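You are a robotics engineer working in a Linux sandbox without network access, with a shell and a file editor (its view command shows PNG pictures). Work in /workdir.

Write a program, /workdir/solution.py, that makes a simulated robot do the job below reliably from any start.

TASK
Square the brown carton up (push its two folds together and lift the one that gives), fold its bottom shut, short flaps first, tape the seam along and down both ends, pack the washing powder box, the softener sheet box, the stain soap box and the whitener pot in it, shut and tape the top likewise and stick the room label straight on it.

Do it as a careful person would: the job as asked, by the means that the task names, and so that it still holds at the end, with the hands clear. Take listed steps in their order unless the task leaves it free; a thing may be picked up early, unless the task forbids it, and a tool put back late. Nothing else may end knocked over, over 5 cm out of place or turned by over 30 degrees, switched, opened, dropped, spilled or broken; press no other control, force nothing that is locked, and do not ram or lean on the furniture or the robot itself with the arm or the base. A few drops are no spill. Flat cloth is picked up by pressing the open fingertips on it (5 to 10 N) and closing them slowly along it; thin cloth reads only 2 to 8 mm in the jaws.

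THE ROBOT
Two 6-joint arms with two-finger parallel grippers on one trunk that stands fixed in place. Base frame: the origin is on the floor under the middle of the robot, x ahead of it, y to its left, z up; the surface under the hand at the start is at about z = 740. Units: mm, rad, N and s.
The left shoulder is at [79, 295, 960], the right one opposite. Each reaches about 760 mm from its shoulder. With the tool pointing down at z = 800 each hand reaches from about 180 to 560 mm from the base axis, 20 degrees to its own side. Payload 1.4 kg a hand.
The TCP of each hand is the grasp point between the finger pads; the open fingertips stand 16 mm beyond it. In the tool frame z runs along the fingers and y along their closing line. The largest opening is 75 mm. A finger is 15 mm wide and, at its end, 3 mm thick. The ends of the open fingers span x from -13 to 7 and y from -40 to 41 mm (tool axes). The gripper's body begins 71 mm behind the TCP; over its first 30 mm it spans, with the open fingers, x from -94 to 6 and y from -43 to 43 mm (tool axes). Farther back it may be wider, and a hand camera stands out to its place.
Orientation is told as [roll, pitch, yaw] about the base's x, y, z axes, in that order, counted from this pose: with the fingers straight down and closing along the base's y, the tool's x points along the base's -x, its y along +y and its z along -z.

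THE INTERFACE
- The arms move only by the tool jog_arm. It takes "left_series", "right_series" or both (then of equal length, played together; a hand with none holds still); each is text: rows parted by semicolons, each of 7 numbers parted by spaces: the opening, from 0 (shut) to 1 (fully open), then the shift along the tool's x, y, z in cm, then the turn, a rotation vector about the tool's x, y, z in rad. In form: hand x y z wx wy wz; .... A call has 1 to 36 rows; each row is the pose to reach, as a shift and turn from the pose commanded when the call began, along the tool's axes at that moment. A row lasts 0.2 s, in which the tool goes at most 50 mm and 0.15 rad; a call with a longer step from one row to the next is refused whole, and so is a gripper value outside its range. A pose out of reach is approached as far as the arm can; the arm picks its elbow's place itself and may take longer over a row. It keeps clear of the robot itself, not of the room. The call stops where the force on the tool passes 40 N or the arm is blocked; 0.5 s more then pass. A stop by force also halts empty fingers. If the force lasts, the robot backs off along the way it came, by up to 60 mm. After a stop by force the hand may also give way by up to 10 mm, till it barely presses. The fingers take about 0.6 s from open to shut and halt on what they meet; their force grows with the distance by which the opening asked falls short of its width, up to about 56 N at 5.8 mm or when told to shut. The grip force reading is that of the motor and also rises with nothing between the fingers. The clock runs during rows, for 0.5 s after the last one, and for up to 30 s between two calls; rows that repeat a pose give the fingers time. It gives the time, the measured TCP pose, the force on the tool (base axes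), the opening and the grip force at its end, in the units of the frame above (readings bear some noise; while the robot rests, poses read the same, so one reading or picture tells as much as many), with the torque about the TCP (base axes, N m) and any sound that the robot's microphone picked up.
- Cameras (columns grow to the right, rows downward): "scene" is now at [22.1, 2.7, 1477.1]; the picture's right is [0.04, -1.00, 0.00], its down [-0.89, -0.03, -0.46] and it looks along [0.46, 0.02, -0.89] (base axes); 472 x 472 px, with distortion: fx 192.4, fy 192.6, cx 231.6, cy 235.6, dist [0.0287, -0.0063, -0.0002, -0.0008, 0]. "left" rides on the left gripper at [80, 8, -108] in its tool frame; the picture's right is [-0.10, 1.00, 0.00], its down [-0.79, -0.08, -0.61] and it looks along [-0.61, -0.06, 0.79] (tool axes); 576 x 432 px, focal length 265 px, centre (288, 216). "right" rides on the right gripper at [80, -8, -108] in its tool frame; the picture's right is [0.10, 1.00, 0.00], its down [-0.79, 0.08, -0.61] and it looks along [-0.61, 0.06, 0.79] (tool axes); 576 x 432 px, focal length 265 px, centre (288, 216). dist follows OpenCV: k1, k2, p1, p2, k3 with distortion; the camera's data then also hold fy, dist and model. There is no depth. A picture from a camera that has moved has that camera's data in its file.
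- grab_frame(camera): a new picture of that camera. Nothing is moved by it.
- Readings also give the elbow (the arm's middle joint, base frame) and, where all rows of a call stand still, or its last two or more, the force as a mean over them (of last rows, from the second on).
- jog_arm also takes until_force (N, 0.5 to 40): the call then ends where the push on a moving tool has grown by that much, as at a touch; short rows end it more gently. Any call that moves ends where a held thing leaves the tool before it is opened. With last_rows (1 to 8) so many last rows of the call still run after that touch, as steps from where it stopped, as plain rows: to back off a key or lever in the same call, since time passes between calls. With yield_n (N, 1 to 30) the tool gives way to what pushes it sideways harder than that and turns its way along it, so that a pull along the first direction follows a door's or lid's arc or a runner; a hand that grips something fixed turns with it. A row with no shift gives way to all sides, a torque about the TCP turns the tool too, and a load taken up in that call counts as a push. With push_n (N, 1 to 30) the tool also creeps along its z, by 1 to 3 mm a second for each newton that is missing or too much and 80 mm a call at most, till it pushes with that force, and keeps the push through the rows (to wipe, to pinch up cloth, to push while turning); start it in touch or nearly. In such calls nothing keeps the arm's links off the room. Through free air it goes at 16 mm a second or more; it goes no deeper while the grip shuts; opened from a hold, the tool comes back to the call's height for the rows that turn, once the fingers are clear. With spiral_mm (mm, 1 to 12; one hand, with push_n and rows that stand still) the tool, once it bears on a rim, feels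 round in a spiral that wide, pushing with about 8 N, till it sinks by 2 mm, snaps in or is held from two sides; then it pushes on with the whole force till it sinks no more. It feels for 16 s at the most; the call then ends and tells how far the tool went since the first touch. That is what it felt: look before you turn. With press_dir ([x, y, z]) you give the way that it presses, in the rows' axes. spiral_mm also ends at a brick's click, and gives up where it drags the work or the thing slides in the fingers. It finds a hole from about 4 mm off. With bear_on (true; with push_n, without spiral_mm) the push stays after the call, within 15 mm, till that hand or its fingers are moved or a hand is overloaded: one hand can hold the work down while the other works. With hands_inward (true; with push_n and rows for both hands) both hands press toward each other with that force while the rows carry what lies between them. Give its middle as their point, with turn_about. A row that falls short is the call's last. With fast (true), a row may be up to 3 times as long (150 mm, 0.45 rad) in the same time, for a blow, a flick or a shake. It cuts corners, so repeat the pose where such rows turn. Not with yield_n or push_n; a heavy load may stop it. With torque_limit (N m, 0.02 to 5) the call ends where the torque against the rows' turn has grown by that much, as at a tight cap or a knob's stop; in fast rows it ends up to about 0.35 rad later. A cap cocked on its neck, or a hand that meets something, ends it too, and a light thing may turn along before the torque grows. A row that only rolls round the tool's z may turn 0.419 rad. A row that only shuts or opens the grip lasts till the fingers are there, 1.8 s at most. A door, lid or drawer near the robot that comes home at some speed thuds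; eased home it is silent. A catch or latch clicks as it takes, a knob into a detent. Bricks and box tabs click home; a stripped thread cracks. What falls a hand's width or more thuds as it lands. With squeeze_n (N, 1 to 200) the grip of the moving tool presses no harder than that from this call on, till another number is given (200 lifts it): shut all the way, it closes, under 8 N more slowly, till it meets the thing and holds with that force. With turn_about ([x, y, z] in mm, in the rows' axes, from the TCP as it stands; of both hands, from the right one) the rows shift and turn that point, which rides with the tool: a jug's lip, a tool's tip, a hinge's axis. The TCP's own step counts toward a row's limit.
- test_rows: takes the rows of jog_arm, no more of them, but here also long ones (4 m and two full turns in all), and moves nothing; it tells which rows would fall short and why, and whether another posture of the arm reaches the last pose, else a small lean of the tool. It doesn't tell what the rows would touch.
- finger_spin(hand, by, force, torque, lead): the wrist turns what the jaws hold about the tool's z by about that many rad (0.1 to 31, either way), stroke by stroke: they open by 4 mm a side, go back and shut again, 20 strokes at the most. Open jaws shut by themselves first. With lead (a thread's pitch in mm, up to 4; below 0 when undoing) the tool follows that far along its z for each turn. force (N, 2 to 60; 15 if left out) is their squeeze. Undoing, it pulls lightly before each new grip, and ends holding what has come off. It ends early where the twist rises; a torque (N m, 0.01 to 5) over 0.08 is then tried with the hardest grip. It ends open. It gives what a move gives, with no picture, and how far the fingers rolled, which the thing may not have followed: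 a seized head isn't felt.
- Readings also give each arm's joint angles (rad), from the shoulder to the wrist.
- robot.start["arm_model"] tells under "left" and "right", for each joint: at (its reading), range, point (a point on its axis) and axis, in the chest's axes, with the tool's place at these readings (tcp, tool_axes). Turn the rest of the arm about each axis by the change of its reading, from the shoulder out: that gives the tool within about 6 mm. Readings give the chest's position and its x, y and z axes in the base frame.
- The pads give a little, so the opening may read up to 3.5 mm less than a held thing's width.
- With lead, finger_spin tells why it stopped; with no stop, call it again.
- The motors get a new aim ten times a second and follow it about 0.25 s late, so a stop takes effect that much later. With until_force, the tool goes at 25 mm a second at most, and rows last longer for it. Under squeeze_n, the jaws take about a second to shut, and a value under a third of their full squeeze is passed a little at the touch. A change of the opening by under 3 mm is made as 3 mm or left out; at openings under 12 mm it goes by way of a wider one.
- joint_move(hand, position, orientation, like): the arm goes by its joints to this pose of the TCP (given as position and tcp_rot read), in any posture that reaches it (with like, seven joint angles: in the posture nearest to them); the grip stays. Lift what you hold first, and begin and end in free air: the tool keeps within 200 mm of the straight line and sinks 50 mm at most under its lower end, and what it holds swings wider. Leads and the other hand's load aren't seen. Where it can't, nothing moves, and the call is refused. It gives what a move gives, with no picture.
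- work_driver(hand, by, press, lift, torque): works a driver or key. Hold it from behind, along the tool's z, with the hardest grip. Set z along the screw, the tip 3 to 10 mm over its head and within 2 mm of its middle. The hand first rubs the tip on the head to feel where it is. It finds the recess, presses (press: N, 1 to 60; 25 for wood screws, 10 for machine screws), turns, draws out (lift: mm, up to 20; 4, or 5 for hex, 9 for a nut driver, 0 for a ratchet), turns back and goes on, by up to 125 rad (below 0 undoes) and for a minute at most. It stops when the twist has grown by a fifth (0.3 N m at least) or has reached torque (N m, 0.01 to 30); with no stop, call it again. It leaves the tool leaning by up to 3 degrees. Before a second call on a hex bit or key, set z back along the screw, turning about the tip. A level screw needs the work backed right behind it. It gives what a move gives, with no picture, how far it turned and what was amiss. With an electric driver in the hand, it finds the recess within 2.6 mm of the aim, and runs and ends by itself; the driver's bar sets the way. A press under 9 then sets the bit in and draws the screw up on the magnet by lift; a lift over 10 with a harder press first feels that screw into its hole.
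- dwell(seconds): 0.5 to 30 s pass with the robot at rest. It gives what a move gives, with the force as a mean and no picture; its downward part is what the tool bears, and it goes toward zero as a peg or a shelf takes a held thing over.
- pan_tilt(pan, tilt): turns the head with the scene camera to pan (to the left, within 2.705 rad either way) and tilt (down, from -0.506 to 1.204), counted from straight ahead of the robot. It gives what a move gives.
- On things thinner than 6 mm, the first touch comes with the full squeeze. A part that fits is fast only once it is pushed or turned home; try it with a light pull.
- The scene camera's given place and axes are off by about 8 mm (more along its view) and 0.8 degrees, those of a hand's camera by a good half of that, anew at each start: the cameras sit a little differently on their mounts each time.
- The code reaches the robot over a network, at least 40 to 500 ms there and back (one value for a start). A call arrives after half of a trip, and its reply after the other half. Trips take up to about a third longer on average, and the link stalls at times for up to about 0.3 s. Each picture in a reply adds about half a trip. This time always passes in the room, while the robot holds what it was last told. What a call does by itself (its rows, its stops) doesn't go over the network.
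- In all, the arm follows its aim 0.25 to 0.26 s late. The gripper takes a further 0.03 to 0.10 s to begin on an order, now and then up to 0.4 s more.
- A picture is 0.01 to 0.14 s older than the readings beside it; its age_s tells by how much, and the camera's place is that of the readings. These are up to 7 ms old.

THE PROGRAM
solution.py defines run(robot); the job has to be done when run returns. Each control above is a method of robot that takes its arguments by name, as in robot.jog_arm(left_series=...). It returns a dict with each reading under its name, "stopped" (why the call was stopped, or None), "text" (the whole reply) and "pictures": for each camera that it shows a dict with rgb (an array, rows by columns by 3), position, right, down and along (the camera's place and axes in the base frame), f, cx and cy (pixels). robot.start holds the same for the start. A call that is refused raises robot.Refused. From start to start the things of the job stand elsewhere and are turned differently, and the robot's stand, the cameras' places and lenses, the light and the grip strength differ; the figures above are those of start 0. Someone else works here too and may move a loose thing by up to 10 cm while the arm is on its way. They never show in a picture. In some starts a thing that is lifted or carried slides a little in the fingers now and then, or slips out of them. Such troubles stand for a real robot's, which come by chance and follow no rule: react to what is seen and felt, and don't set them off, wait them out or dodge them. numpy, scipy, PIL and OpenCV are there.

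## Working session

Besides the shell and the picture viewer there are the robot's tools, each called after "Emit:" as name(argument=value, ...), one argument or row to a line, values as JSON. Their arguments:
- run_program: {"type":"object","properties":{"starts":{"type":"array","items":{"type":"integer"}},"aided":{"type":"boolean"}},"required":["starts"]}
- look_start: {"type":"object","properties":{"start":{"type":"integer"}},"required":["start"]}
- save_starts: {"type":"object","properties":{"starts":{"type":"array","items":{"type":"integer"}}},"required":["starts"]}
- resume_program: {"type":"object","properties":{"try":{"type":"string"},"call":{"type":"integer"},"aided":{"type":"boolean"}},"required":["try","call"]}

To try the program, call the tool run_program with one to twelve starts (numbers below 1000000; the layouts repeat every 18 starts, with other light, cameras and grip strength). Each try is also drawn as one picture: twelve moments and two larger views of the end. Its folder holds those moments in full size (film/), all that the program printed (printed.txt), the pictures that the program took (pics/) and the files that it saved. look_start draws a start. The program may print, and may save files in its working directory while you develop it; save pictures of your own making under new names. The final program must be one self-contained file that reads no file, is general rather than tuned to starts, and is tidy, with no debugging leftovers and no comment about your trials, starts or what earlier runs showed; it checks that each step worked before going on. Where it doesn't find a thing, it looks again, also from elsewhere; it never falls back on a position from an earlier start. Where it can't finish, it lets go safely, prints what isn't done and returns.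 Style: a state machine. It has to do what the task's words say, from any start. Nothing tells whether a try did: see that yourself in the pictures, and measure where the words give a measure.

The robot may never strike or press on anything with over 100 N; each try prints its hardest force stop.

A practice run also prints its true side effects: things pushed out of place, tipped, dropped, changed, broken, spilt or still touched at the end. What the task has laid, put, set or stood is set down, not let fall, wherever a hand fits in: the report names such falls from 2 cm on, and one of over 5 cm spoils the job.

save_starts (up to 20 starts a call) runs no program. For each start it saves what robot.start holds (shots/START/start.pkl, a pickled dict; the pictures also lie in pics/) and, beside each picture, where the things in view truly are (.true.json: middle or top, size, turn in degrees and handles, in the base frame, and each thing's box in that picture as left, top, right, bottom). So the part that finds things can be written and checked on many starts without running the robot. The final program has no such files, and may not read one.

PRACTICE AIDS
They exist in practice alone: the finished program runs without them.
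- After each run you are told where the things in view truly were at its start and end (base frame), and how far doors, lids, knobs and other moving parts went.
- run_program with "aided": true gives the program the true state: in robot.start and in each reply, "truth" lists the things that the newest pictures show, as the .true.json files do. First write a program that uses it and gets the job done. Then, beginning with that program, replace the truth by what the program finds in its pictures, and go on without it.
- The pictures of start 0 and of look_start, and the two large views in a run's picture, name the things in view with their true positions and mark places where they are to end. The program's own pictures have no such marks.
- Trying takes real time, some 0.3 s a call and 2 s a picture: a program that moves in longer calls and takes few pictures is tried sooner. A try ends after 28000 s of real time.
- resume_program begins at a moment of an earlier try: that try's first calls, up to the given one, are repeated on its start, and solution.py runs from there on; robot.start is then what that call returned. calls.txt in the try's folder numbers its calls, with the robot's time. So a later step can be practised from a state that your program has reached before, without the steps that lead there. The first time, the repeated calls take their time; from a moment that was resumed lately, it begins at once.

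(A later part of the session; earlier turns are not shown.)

```bash
cd /workdir && cat solution.py && ls runs | tail -5
```

```text
import sys; sys.path.insert(0,'/workdir/dev')
from col import *
from gun import *
def run(robot):
    b=Bot(robot,res=(57,167)); Z=V(0,0,1)
    c,psi=V(421,-37.5,863),-10.5; b.obs=panels(c,rz(psi),(90,90,52,52))
    G=grip(15,ug=-50,flip=-1)
    def H(x,y,z,be): return gload(hand(c+rz(psi)@V(x,y,52+z),gunR(psi,be),G),G,W=4)
    for k in range(3):
        b.path([dict(right=(V(330,-230,930),ori(0,0,0),1))]); b.pic('scene')
        gc,yaw=gunpose(b,(297,-445,30)); P=(gc+rz(yaw)@G[0],rz(yaw)@G[1])
        b.jm('right',P[0]+140*Z,P[1])
        b.path([dict(right=(*P,1),step=25)],hold=1); b.settle(right=P)
        b.path([dict(right=(None,None,0))],hold=3); b.show(hands=['right']); b.gun=G
        b.path([dict(right=(P[0]+170*Z,P[1]),step=20)],hold=2)
        if b.last['right_grip_width']<10 and not DRY: continue
        b.path(jline('right',b.cmd['right'],H(60,-170,60,70),lift=60),hold=2); b.show(hands=['right'])
        if b.last['right_grip_width']>10 or DRY: break
    def L(z,w,f=0): return dict(left=(*tip(c+rz(psi)@V(-70,0,52+z),aim(psi,62,0)),w/75,V(0,0,-f)))
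    b.path([{'left':(*tip(c+rz(psi)@V(-70,130,140),aim(psi,55,0)),.8)},{'left':L(70,60)['left'][:3]}]); b.carton(); b.obs=()
    say=lambda E:(print(*E,end=''),b.carton())
    b.servo([L(45,60),L(30,56,4),L(15,44,9),L(0,38,15)],rep=1,say=say); b.show(); b.pic('right'); b.pic('scene')
    print(b.T('red tape gun')); c1,R1=truegun(b,G); print(c1+R1@ROLL,roller(b.pose('right'),G))
060_start0
061_start0
062_start0
063_start0
064_start0
```

```bash
cd /workdir && cat dev/lib.py dev/gun.py dev/st.py
```

```text
import numpy as np, cv2, time, os, pickle, json
from scipy.spatial.transform import Rotation as Rot
np.set_printoptions(precision=1,suppress=True,linewidth=220)
R0=np.diag([-1.,1,-1])
def V(*a): return np.array(a,float)
def unit(v): v=np.asarray(v,float); return v/np.linalg.norm(v)
def rpy2R(r): return Rot.from_euler('xyz',r).as_matrix()@R0
def R2rpy(R): return Rot.from_matrix(R@R0).as_euler('xyz')
def ori(r=0,p=0,y=0): return rpy2R(np.radians([r,p,y]))
def rot(ax,deg): return Rot.from_rotvec(unit(ax)*np.radians(deg)).as_matrix()
def rx(d): return rot([1,0,0],d)
def ry(d): return rot([0,1,0],d)
def rz(d): return rot([0,0,1],d)
def frame(z,x):
    z=unit(z); x=unit(np.asarray(x,float)-z*np.dot(x,z)); return np.column_stack([x,np.cross(z,x),z])
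SIDE={'left':1,'right':-1}
LO=np.array([-2.58,-1.535,0.035,-1.535,0.035,-2.059]); HI=np.array([3.019,2.059,3.054,1.535,3.106,2.059])
def ik(h,p,R):
    s=SIDE[h]; W=np.asarray(p,float)-R@V(44,0,166.3)-V(60,300*s,960)
    a1=np.arctan2(W[1],W[0]); Q=rz(-np.degrees(a1))@R; z=Q[:,2]
    a5=np.arcsin(np.clip(z[1],-1,1)); ph=np.arctan2(-z[0],-z[2])
    M=(ry(np.degrees(ph))@rx(np.degrees(a5))).T@Q@R0; a6=np.arctan2(M[1,0],M[0,0])
    u=np.hypot(W[0],W[1])-20+74*np.sin(ph); v=W[2]+74*np.cos(ph); d=np.hypot(u,v)
    L1,L2=264,np.hypot(245,60); c=(d*d-L1*L1-L2*L2)/(2*L1*L2)
    e=np.arccos(np.clip(c,-1,1)); a2=np.arctan2(u,v)-np.arctan2(L2*np.sin(e),L1+L2*np.cos(e))
    a3=e-np.arctan2(245,60); a4=ph-a2-a3
    q=V(-s*a1,a2,a3+np.pi/2,a4+np.pi/2,s*a5+np.pi/2,s*a6)
    mg=min(np.min(q-LO),np.min(HI-q),(L1+L2-d)/60)
    return q,mg
def fk(h,q):
    s=SIDE[h]; D=np.degrees; P=[]
    R=rz(D(-s*q[0])); p=V(60,300*s,960)+R@V(20,0,0); P.append(p)
    R=R@ry(D(q[1])); p=p+R@V(0,0,264); P.append(p)
    R=R@ry(D(q[2])-90); p=p+R@V(245,0,60); P.append(p)
    R=R@ry(D(q[3])-90); p=p+R@V(0,0,-74); P.append(p)
    R=R@rx(s*(D(q[4])-90))@rz(s*D(q[5]))@R0; p=p+R@V(44,0,166.3); P.append(p)
    return P,R
def q6(r,h): q=r[h+'_joint angles']; return V(q[0],q[1],*q[3:])
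class Bot:
    def __init__(s,robot,res=None):
        s.r=robot; s.last=robot.start; s.n=0; s.truth=robot.start.get('truth',[])
        s.cmd={h:s.pose(h) for h in ('left','right')}
        s.g={h:min(1,s.last[h+'_grip_width']/74.5) for h in ('left','right')}
        s.log={}; s.strict=True
        if res:
            import glob
            s.log=pickle.load(open(glob.glob(f'/workdir/runs/{res[0]:03d}*/state.pkl')[0],'rb')); s.n=res[1]
            s.cmd,s.g,s.last=s.log[s.n]
        import atexit
    def keep(s):
        s.log[s.n]=(dict(s.cmd),dict(s.g),{k:v for k,v in s.last.items() if k!='pictures'}); pickle.dump(s.log,open('state.pkl','wb'))
    def got(s,r):
        s.n+=1
        if 'left_position' in r: s.last=r
        if 'truth' in r: s.truth=r['truth']
        return r
    def T(s,name):
        for t in s.truth:
            if t['name']==name or t['name']=='brown carton '+name: return t
    def pose(s,h): return np.array(s.last[h+'_position'],float),rpy2R(s.last[h+'_tcp_rot'])
    def F(s,h): return np.array(s.last[h+'_wrist_force'])
    def pic(s,c,tag=None):
        r=s.got(s.r.grab_frame(camera=c)); s.keep(); p=r['pictures'][c]
        if tag: cv2.imwrite(f'{s.n:03d}_{c}_{tag}.png',p['rgb'][...,::-1])
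        return p
    def head(s,pan,tilt): s.got(s.r.pan_tilt(pan=pan,tilt=tilt)); s.keep()
    def dwell(s,t): s.got(s.r.dwell(seconds=t)); s.keep()
    def jm(s,h,p,R,**k):
        s.got(s.r.joint_move(hand=h,position=[float(x) for x in p],orientation=[float(x) for x in R2rpy(R)],**k))
        s.cmd[h]=(np.array(p,float),R); s.keep()
        return s.last
    def path(s,wps,step=40,rstep=0.13,hold=0,**k):
        """wps: list of dicts hand->(p,R[,g])"""
        hands=[h for h in ('left','right') if any(h in w for w in wps)]
        cur={h:(*s.cmd[h],s.g[h]) for h in hands}; rows=[]
        for w in wps:
            nx={h:cur[h] for h in hands}
            for h in hands:
                if h in w:
                    t=w[h]; nx[h]=(cur[h][0] if t[0] is None else np.array(t[0],float),cur[h][1] if t[1] is None else t[1],t[2] if len(t)>2 else cur[h][2])
            n=max([w.get('n',1)]+[int(np.ceil(max(np.linalg.norm(nx[h][0]-cur[h][0])/w.get('step',step),Rot.from_matrix(cur[h][1].T@nx[h][1]).magnitude()/rstep)-1e-6)) for h in hands])
            for i in range(1,n+1):
                rows.append({h:(cur[h][0]+(nx[h][0]-cur[h][0])*i/n,cur[h][1]@Rot.from_rotvec(Rot.from_matrix(cur[h][1].T@nx[h][1]).as_rotvec()*i/n).as_matrix(),nx[h][2]) for h in hands})
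            cur=nx
        rows+=[rows[-1]]*hold
        for h in hands:
            ms=[ik(h,r[h][0],r[h][1]) for r in rows]; i=int(np.argmin([m[1] for m in ms]))
            if ms[i][1]<0:
                print('!! reach',h,'row',i,rows[i][h][0],np.round(ms[i][0],2).tolist(),round(ms[i][1],2))
                if s.strict: raise SystemExit('reach')
        if DRY: s.check(rows,hands)
        while rows:
            part,rows=rows[:36],rows[36:]; kk=dict(k)
            for h in hands:
                p0,Ra=s.cmd[h]
                kk[h+'_series']='; '.join(' '.join('%.4f'%v for v in [r[h][2],*(Ra.T@(r[h][0]-p0)/10),*Rot.from_matrix(Ra.T@r[h][1]).as_rotvec()]) for r in part)
            s.got(s.r.jog_arm(**kk))
            for h in hands: s.cmd[h]=part[-1][h][:2]; s.g[h]=part[-1][h][2]
            extra=[l for l in s.last['text'].split('\n') if not l.startswith(('stops so far','clock','left_','right_','left joints','right joints','chest','head'))]
            if extra: print('  #',s.n,[e[:110] for e in extra])
            if s.last['stopped'] or 'push_n' in k or 'yield_n' in k:
                for h in hands: s.cmd[h]=s.pose(h)
            s.keep()
            if s.last['stopped'] and 'left the tool' in s.last['text']:
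                i=int(s.last['text'].split('stopped in row ')[1].split()[0].strip(':;,')); rows=part[max(0,i-2):]+rows; continue
            if s.last['stopped'] and 'until_force' not in k and 'torque_limit' not in k and s.strict: s.show('STOP'); s.carton(); raise SystemExit('stopped')
            if 'out of reach' in s.last['text'] and s.strict: print(s.last['text'][:600]); raise SystemExit('short')
            if s.last['stopped']: break
        return s.last
    obs=(); gun=None
    def check(s,rows,hands):
        import col,gun,inspect
        ln=[f.lineno for f in inspect.stack() if f.filename.endswith('solution.py')][:1]; o=[]
        for h in hands:
            r=np.array([col.clear(h,w[h],s.obs,True) for w in rows]); i=r[:,1].argmin()
            if r[:,0].min()<.08 or r[i,1]<12 or r[:,2].min()<12: o.append('%s ik %.2f obs %d@%d/%d room %d'%(h[0],r[:,0].min(),r[i,1],i,len(rows),r[:,2].min()))
        cur={h:(*s.cmd[h],s.g[h]) for h in SIDE}; aa=[]; gg=[]
        for w in rows[::2]+rows[-1:]:
            w={**cur,**w}; ex=None
            if s.gun is not None:
                P=gun.gunpts(w['right'],s.gun); ex=np.column_stack([P,np.full(len(P),3)]); gg.append(min(col.boxd(P,*x).min() for x in [*s.obs,col.PLAT,col.TABLE]))
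            aa.append(col.armarm(w['left'],w['right'],ex))
        if min(aa)<15: o.append('arms %d'%min(aa))
        if gg and min(gg)<12: o.append('gun %d'%min(gg))
        if o: print('  line',ln,'; '.join(o))
    def move(s,**k):
        w={h:k.pop(h) for h in ('left','right','n') if h in k}
        return s.path([w],**k)
    def settle(s,tol=1.5,it=3,**tg):
        for i in range(it):
            w={}
            for h,t in tg.items():
                p,R=s.pose(h); e=np.array(t[0])-p
                if np.linalg.norm(e)>tol: w[h]=(s.cmd[h][0]+e*0.9,s.cmd[h][1])
            if not w: break
            s.path([w],hold=1)
    def show(s,tag='',hands=('left','right')):
        for h in hands:
            p,R=s.pose(h); c=s.cmd[h]
            print(s.n,tag,h[0],'p',p,'err',p-c[0],'rerr',np.degrees(Rot.from_matrix(R@c[1].T).as_rotvec()),'F',s.F(h),'w',s.last[h+'_grip_width'],s.last[h+'_grasp_force'])
    def carton(s,tag=''):
        o=[]
        for t in s.truth:
            n=t['name']
            if n=='brown carton': o.insert(0,f"C{t['centre']} y{t['yaw']} t{t['tilt']}")
            elif n.startswith('brown carton') and 'now' in t: o.append(''.join(w[0] if w!='bottom' else 'B' for w in n.split()[2:])+'=%g'%t['now'])
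        o=o[:1]+[x for x in o[1:] if abs(float(x.split('=')[1]))>1.5 and x[:2] not in('bw','rw')]+[x for x in o[1:] if x[:2]=='rw' and not any(y[:2]=='lw' for y in o)]
        print('   ',s.n,tag,o[0] if o else '',' '.join(sorted(o[1:])))
    def save(s):
        pickle.dump((s.cmd,s.g),open(f'state_{s.n}.pkl','wb'))
def project(pic,P):
    d=np.atleast_2d(P)-pic['position']; z=d@pic['along']; x=d@pic['right']/z; y=d@pic['down']/z
    if 'dist' in pic:
        k1,k2,p1,p2,k3=pic['dist']; r2=x*x+y*y; g=1+k1*r2+k2*r2*r2+k3*r2**3
        x,y=x*g+2*p1*x*y+p2*(r2+2*x*x),y*g+p1*(r2+2*y*y)+2*p2*x*y
    return np.column_stack([pic['cx']+pic['f']*x,pic['cy']+pic.get('fy',pic['f'])*y])
def rays(pic,uv):
    uv=np.atleast_2d(np.asarray(uv,float))
    K=np.array([[pic['f'],0,pic['cx']],[0,pic.get('fy',pic['f']),pic['cy']],[0,0,1]])
    n=cv2.undistortPoints(uv.reshape(-1,1,2),K,np.array(pic.get('dist',np.zeros(5)),float)).reshape(-1,2)
    return n[:,:1]*pic['right']+n[:,1:]*pic['down']+np.array(pic['along'])
def ground(pic,uv,z=740):
    d=rays(pic,uv); return pic['position']+d*((z-pic['position'][2])/d[:,2:])
def loadpic(f):
    p={k:(np.array(v) if isinstance(v,list) else v) for k,v in json.load(open(f[:-4]+'.json')).items()}
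    p['rgb']=cv2.imread(f)[...,::-1].copy(); return p
def lookpose(h,target,R,dist,ang=17):
    cam=V(80,8*SIDE[h],-108); d=V(-np.sin(np.radians(ang)),0,np.cos(np.radians(ang)))
    return np.asarray(target,float)-R@(cam+d*dist),R
def tip(p,R,off=(0,0,16)):
    """TCP pose that puts the tool point off at p"""
    return np.asarray(p,float)-R@np.asarray(off,float),R
def jac(h,q,off=(0,0,0)):
    P,R=fk(h,q); p=P[-1]+R@np.asarray(off,float); J=np.zeros((6,6))
    for i in range(6):
        d=np.zeros(6); d[i]=1e-5; P2,R2=fk(h,q+d)
        J[:3,i]=(P2[-1]+R2@np.asarray(off,float)-p)/1e-5/1000; J[3:,i]=Rot.from_matrix(R2@R.T).as_rotvec()/1e-5
    return J
def jshow(b,h):
    q=q6(b.last,h); qc=ik(h,*b.cmd[h])[0]; tau=jac(h,q).T@np.r_[b.F(h),b.last[h+'_torque']]
    print('      J',h[0],'dq',np.round(q-qc,3).tolist(),'tau',np.round(tau,2).tolist())
KJ=V(80,80,80,11,11,11)
def load(h,pose,f,off=(0,0,16),m=(0,0,0)):
    """command that holds the hand at pose while its tip pushes with force f"""
    q=ik(h,*pose[:2])[0]; dq=jac(h,q,off).T@np.r_[f,m]/KJ
    P,R=fk(h,q+dq); return (P[-1],R,*pose[2:])
def clamp(h,c,Rc,kap=35,half=78):
    s=SIDE[h]; k=np.radians(kap)
    z=V(0,-s*np.cos(k),-np.sin(k)); x=V(0,-s*np.sin(k),np.cos(k))
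    return tip(c+Rc@V(0,s*half,0),Rc@frame(z,x))
def both(c,Rc,f=0,half=78,g=0.8,kap=35,**k):
    w=dict(k)
    for h in SIDE:
        p=clamp(h,c,Rc,kap,half); w[h]=(*(load(h,p,Rc@V(0,-SIDE[h]*f,0)) if f else p),g)
    return w
import sys
DRY='dry' in os.path.basename(sys.argv[0]) if sys.argv else False
DQMAX=V(.1,.1,.1,.3,.3,.2)
def servo(b,wps,gain=.8,n=2,rep=0,tol=4,say=None,keep=False):
    """wps: dicts hand->(p,R,g[,force]); each is one call, with the lag of the last call added"""
    if not keep or not hasattr(b,'dq'): b.dq={h:np.zeros(6) for h in SIDE}
    for k,w in enumerate(list(wps)+[wps[-1]]*rep):
        c={}
        for h in SIDE:
            if h not in w: continue
            t=w[h]; q=ik(h,*t[:2])[0]+b.dq[h]
            if len(t)>3: q=q+jac(h,q,(0,0,16)).T@np.r_[t[3],0,0,0]/KJ
            P,R=fk(h,q); c[h]=(P[-1],R,t[2])
        b.path([dict(c,n=w.get('n',n))]); E=[]
        for h in c:
            if not DRY: b.dq[h]=np.clip(b.dq[h]+gain*(ik(h,*w[h][:2])[0]-ik(h,*b.pose(h))[0]),-DQMAX,DQMAX)
            E.append(b.pose(h)[0]-w[h][0])
        if say: say(E)
        if k>=len(wps)-1 and max(map(np.linalg.norm,E))<tol: break
Bot.servo=servo
from st import *
ROLL=V(141.5,-50.5,0); 
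def grip(gam,ug=-85,flip=1,deep=8):
    """tool pose in gun frame"""
    g=np.radians(gam); z=V(np.sin(g),0,-np.cos(g)); x=flip*V(-np.cos(g),0,-np.sin(g))
    return V(ug,-17,0)+deep*z,frame(z,x)
def gunR(psi,beta):
    b=np.radians(beta); u=V(np.cos(b),0,-np.sin(b)); v=V(np.sin(b),0,np.cos(b))
    return rz(psi)@np.column_stack([u,v,np.cross(u,v)])
def hand(roller,Rg,G): return roller+Rg@(G[0]-ROLL),Rg@G[1]
def tpath(H):
    return [(150,H-40,85),(122,H-50,85),(122,H+5,85),(90,H+12,75),(30,H+12,70),(-40,H+12,50),(-110,H+12,35),(-122,H-30,35),(-122,H-75,35),(-122,H-75,60)]
if __name__=='__main__':
  for cx in (360,420):
    for flip in (1,-1):
      print('cx',cx,'flip',flip,' psi 15..-75')
      for gam in (-30,-15,0,15,30,45):
        G=grip(gam,flip=flip); o=[]
        for psi in range(15,-76,-15):
            o.append('/'.join('%5.2f'%margin('right',[hand(V(cx,-20,z)+rz(psi)@V(s,0,0),gunR(psi,be),G) for s,z,be in tpath(H)]) for H in (911,836)))
        print('%4d'%gam,'  '.join(o))
def gunpose(b,dry=None):
    if DRY and dry: return V(*dry[:2],769),dry[2]
    t=b.T('red tape gun'); print('   gun',t['centre'],t['yaw'],t['tilt']); return V(*t['centre']),t['yaw']
def swing(b,c,yaw,by):
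    P0=c+rz(yaw)@V(50,0,0); sg=np.sign(by)
    def w(a,gap,z,**k):
        p=P0+rz(yaw+a)@V(-135,-17+sg*(22+gap),0); p[2]=z
        return dict(k,right=(*tip(p,ori(0,0,60 if sg>0 else -80)),.02))
    b.path([w(0,20,930),w(0,20,762)],hold=1)
    b.path([w(a,0,762,n=2) for a in np.linspace(0,by,7)],hold=2)
    b.path([w(by,25,762,n=2),w(by,25,900)])
GUNPTS=np.array([(u,v,w) for w in (-29,29) for u,v in [(35.5+54*np.cos(a),8.5+54*np.sin(a)) for a in np.arange(12)*np.pi/6]+[(141.5+12*np.cos(a),-50.5+12*np.sin(a)) for a in np.arange(8)*np.pi/4]+[(130,-25)]]+[(u,v,w) for u in (-153,-93,-33) for v in (-29,-5) for w in (-19,19)])
def gunof(pose,G):
    Rg=pose[1]@G[1].T; return pose[0]-Rg@G[0],Rg
def gunpts(pose,G):
    c,Rg=gunof(pose,G); return c+GUNPTS@Rg.T
def gload(P,G,f=(0,0,0),W=5.8,dq=0):
    """command that holds the gun at hand pose P while its roller pushes with f"""
    q=ik('right',*P[:2])[0]; com=G[1].T@(V(20,0,0)-G[0]); ro=G[1].T@(ROLL-G[0])
    d=(jac('right',q,com).T@V(0,0,W,0,0,0)+jac('right',q,ro).T@np.r_[f,0,0,0])/KJ
    A,R=fk('right',q+d+dq); return A[-1],R
def roller(P,G):
    c,Rg=gunof(P,G); u=Rg[:,0]
    return c+Rg@ROLL,np.degrees(np.arctan2(-u[2],Rg[2,1]))
def truegun(b,G):
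    """gun centre and axes from the truth"""
    c0,R0_=gunof(b.pose('right'),G); t=b.T('red tape gun')
    if DRY or not t or 'handles' not in t: return c0,R0_
    from scipy.optimize import least_squares
    c=V(*t['centre']); h=V(*t['handles'][0])
    def f(w):
        R=Rot.from_rotvec(w).as_matrix()@R0_
        return np.r_[c+R@V(-93,-17.5,0)-h,2*(np.degrees(np.arccos(R[2,2]))-t['tilt']),w*3]
    return c,Rot.from_rotvec(least_squares(f,np.zeros(3)).x).as_matrix()@R0_
def trueG(b,G):
    """grip transform that makes the readings agree with the truth now"""
    c,R=truegun(b,G); p,Rh=b.pose('right'); return R.T@(p-c),R.T@Rh
from lib import *
def flat_pose(b):
    t=b.T('brown carton'); Y=rz(t['yaw']+90); c=V(*t['centre']); c[2]=740
    return c-75*Y[:,1],t['yaw']+90
def drag(b,goal):
    c,a=flat_pose(b); G=0.02
    def w(c,a,z,f=0,**k):
        o=dict(k)
        for h,s in SIDE.items():
            p=tip(c+rz(a)@V(0,s*120,z),ori(0,-10,a-s*10)); o[h]=(*(load(h,p,[0,0,-f]) if f else p),G)
        return o
    b.path([w(c,a,120),w(c,a,25),w(c,a,6,n=3),w(c,a,6,6,n=2)],hold=2); b.show()
    b.path([w(goal,0,6,6,step=15)],hold=2); b.carton()
    c,a=flat_pose(b); goal=goal+(goal-c)
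    b.path([w(goal,-a,6,6,step=15)],hold=2); b.carton()
    c,a=flat_pose(b)
    b.path([w(c,a,6,n=2),w(c,a,60,n=4)]); b.carton()
def square(b,yB,top=116,wait=4):
    c,a=flat_pose(b); Y=rz(a); offL=V(0,20,16); gL=.53
    P=lambda y,z: c+Y@V(0,y,z)
    RL=Y@ori(-25); RR=Y@ori(5); ey=Y[:,1]; ez=V(0,0,1)
    b.path([dict(left=(*tip(P(205,70),RL,offL),gL),right=(*tip(P(-200,70),RR),.02)),dict(left=tip(P(203,25),RL,offL),right=tip(P(-198,25),RR)),dict(left=tip(P(203,-4),RL,offL),right=tip(P(-196,-6),RR),n=3)],hold=2); b.show()
    for f,z in ((3,0),(8,0),(14,0),(14,10),(14,20),(18,30),(22,40),(22,60)):
        b.move(left=load('left',tip(P(182-z*z/440,z-1),RL,offL),-f*ey+ez*(f*z/370+(1 if z else -1)),offL),right=load('right',tip(P(-192,0),RR),f*ey-5*ez),n=2,hold=1)
    b.show(); b.carton()
    off=V(0,20,14)
    def step(th,f,yC=-196,zC=0,al=5,n=3):
        k=np.clip((th-18)/72,0,1); t=np.radians(th)
        A=P(yC+153+220*np.cos(t),2+220*np.sin(t)); C=P(yC,zC); d=unit(C-A)
        RL=Y@ry(-25*k)@ori(-25-10*min(1,2*k)); RR=Y@ry(-10*k)@ori(al)
        return dict(left=load('left',tip(A,RL,off),f*d,off),right=load('right',tip(C,RR),-f*(d@ey)*ey-2*(zC<1)*ez),n=n)
    for s in ((20,12),(25,7),(35,5),(45,4),(55,3),(60,1,-196,10,10)):
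        b.path([step(*s)],hold=1); b.carton()
    yC=yB-150-c[1]
    b.path([step(68,1,(yC-196)/2,15,25),step(78,1,yC,15,35),step(90,1,yC,15,45)],hold=1); b.carton()
    b.path([step(t,1,yC,15,58,n=1) for t in range(90,top-5,4)],hold=2); b.carton('top'); b.show()
    for i in range(wait): b.dwell(30)
    b.path([step(t,0,yC,15,58,n=1) for t in range(top-8,89,-3)],hold=1); b.carton()
    p,R=b.cmd['left']; b.path([dict(left=(p+(0,50,15),R),n=10),dict(left=(p+(0,130,20),R),n=8)]); b.carton()
    p,R=b.cmd['right']; b.path([dict(right=(p+(0,-50,40),R)),dict(right=(p+(0,-80,150),R))]); b.carton()
def tube(b):
    """centre and axes (x: bottom to top, y: towards the front wall)"""
    f=V(*b.T('brown carton')['centre']); k=b.T('back wall'); 
    return (f+V(*k['centre']))/2,f-V(*k['centre']),V(*k['axis'])
def tipover(b,c,yaw,goal,z1,p0=-50,f=8,ang=90,g=.8,lift=55):
    Y=rz(yaw)
    b.path([both(c+V(0,0,90),Y@ry(p0+10),half=130,g=g),both(c,Y@ry(p0),half=110,g=g)],hold=1)
    b.path([both(c,Y@ry(p0),half=78,n=4,g=g),both(c,Y@ry(p0),f,n=3,g=g)],hold=2); b.show(); b.carton()
    hi=V(*goal,max(c[2],z1)+lift)
    b.path([both(hi,ry(p0),f,n=5,g=g)],hold=1); b.carton()
    b.path([both(hi+V(0,0,(z1-max(c[2],z1))*max(0,t-45)/45),ry(p0+t),f,g=g) for t in range(5,ang+1,5)],hold=1); b.show(); b.carton()
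    b.path([both(V(*goal,z1-5),ry(p0+ang),f,n=6,g=g)],hold=2); b.show(); b.carton()
    b.path([both(V(*goal,z1),ry(p0+ang),0,n=3,g=g),both(V(*goal,z1+10),ry(p0+ang),0,half=120,n=3,g=g),both(V(*goal,z1+80),ry(0),0,half=150,g=g)],hold=1); b.carton()
def clearp(h,q):
    P,R=fk(h,q); o=[]
    for a,b_,r in ((P[1],P[2],32),(P[2],P[3],35),(P[3],P[3]+R[:,2]*90,40)):
        for t in np.linspace(0,1,6):
            p=a+(b_-a)*t; o.append(np.hypot(max(p[0]-155,0),max(p[2]-890,0))-r)
    return min(o)
def margin(h,poses):
    m=9
    for p in poses:
        q,g=ik(h,*p[:2]); m=min(m,g,clearp(h,q)/100)
    return m
def tipover(b,c,yaw,goal,z1,f=8,ang=90,g=.8,lift=55,kap=35):
    Y=rz(yaw); I=np.eye(3); top=max(c[2],z1)+lift; G=V(*goal,0); Z=V(0,0,1)
    A=[(c+90*Z,Y,10,130,0,1),(c,Y,0,110,0,1)]
    B=[(c,Y,0,78,0,4),(c,Y,0,78,f,3)]
    C=[((c+G)/2*(1,1,0)+Z*top,rz(yaw/2),0,78,f,5)]+[(G+Z*(top+(z1+lift-top)*max(0,t-45)/45),I,t,78,f,1) for t in range(5,ang+1,5)]
    D=[(G+Z*(z1-5),I,ang,78,f,6)]
    E=[(G+Z*z1,I,ang,78,0,3),(G+Z*(z1+10),I,ang,120,0,3),(G+Z*(z1+80),I,ang-30,150,0,1)]
    def pose(h,w,p0):
        R=w[1]@ry(p0+w[2]); p=clamp(h,w[0],R,kap,w[3])
        return (*(load(h,p,R@V(0,-SIDE[h]*w[4],0)) if w[4] else p),g)
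    P0={}
    for h in SIDE:
        sc={p0:margin(h,[pose(h,w,p0) for w in A+B+C[::3]+D+E]) for p0 in range(-70,-19,5)}; P0[h]=max(sc,key=sc.get); print(h,P0[h],round(sc[P0[h]],2))
    for part in (A,B,C,D,E):
        b.path([dict(n=w[5],**{h:pose(h,w,P0[h]) for h in SIDE}) for w in part],hold=2); b.carton()
        if part is B or part is D: b.show()
def standup(b,c,yaw,th,goal,f=8,g=1,kap=30,up=40,lift=55):
    """tall tube with centre c, corner angle th -> standing bottom up"""
    Z=V(0,0,1); G=V(*goal,0); z1=863
    def pose(h,w,p0):
        c,yw,t,th,out,f=w[:6]; s=SIDE[h]; Rb=rz(yw)@ry(t); L=rx(th-90)
        R=Rb@L@ry(p0)
        at=c+Rb@(V(0,s*75,0)+L@V(0,s*(3+out),up))
        p=clamp(h,at,R,kap,0)
        return (*(load(h,p,Rb@V(0,-s*f,0)) if f else p),g)
    A=[(c+70*Z,yaw,10,th,50,0,1),(c,yaw,0,th,30,0,1)]
    B=[(c,yaw,0,th,0,0,4),(c,yaw,0,th,0,f,3)]
    B2=[(c*(1,1,0)+Z*853,yaw,0,90,0,f,3)]
    C=[((c+G)/2*(1,1,0)+Z*(z1+lift),yaw/2,0,90,0,f,5)]+[(G+Z*(z1+lift),0,t,90,0,f,1) for t in range(5,91,5)]
    D=[(G+Z*(z1-5),0,90,90,0,f,6)]
    E=[(G+Z*z1,0,90,90,0,0,3),(G+Z*(z1+10),0,90,90,40,0,3),(G+Z*(z1+80),0,60,90,70,0,1)]
    P0={}
    for h in SIDE:
        sc={p0:min(.15,margin(h,[pose(h,w,p0) for w in A+B+C[::3]+D+E])) for p0 in range(-90,-19,5)}; P0[h]=max(sc,key=sc.get); print(h,P0[h],round(sc[P0[h]],2))
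    for part in (A,B[:1],B[1:],B2,C[:1],C[1:10],C[10:],D,E):
        b.path([dict(n=w[6],**{h:pose(h,w,P0[h]) for h in SIDE}) for w in part],hold=2); b.carton()
        if part is B2 or part is D: b.show()
def cpose(h,c,t=0,out=0,f=0,p0=-70,up=40,kap=30,g=1,yaw=0,sh=0):
    """clamp pose; c tube centre, t pitch of the tube (0 lying, 90 standing), sh shear"""
    s=SIDE[h]; Rb=rz(yaw)@ry(t); d=rx(sh)@V(0,s,0)
    p=clamp(h,c+Rb@(75*d+V(0,s*(3+out),up)),Rb@ry(p0),kap,0)
    return (*(load(h,p,-f*Rb@d) if f else p),g)
def cl(c,n=1,**k): return dict(n=n,**{h:cpose(h,V(*c),**k) for h in SIDE})
def cw(c,psi=0,p=0,out=0,f=0,half=78,kap=30,g=1,**k):
    w=dict(k)
    for h,s in SIDE.items():
        P=clamp(h,V(*c),rz(psi)@ry(p),kap,half+out)
        w[h]=(*(load(h,P,rz(psi)@V(0,-s*f,0)) if f else P),g)
    return w
def box(b,dry=None):
    """centre of the walls and yaw of the seam, from the truth"""
    if DRY and dry: return V(*dry[:3]),dry[3]
    if not (b.T('brown carton') and b.T('back wall')):
        if dry: print('no truth'); return V(*dry[:3]),dry[3]
    f=V(*b.T('brown carton')['centre']); k=V(*b.T('back wall')['centre']); d=f-k
    if d[1]<0: d=-d
    return (f+k)/2,np.degrees(np.arctan2(d[1],d[0]))-90
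def arc(c,psi,n,d,al,rho=50,gap=8,lat=0):
    """point on the outer face of the flap with outward normal n (carton axes), turned in by al"""
    n=V(*n,0); a=np.radians(al); ez=V(0,0,1)
    return c+rz(psi)@(n*d+48*ez+rho*(ez*np.cos(a)-n*np.sin(a))+gap*(n*np.cos(a)+ez*np.sin(a))+lat*np.cross(ez,n))
def c3(c,psi=0,p=0,out=0,f=0,half=78,kap=30,**k):
    w=cw(c,psi,p,out,f,half,kap,1,**k); w['right']=(*w['right'][:2],.02); return w
```

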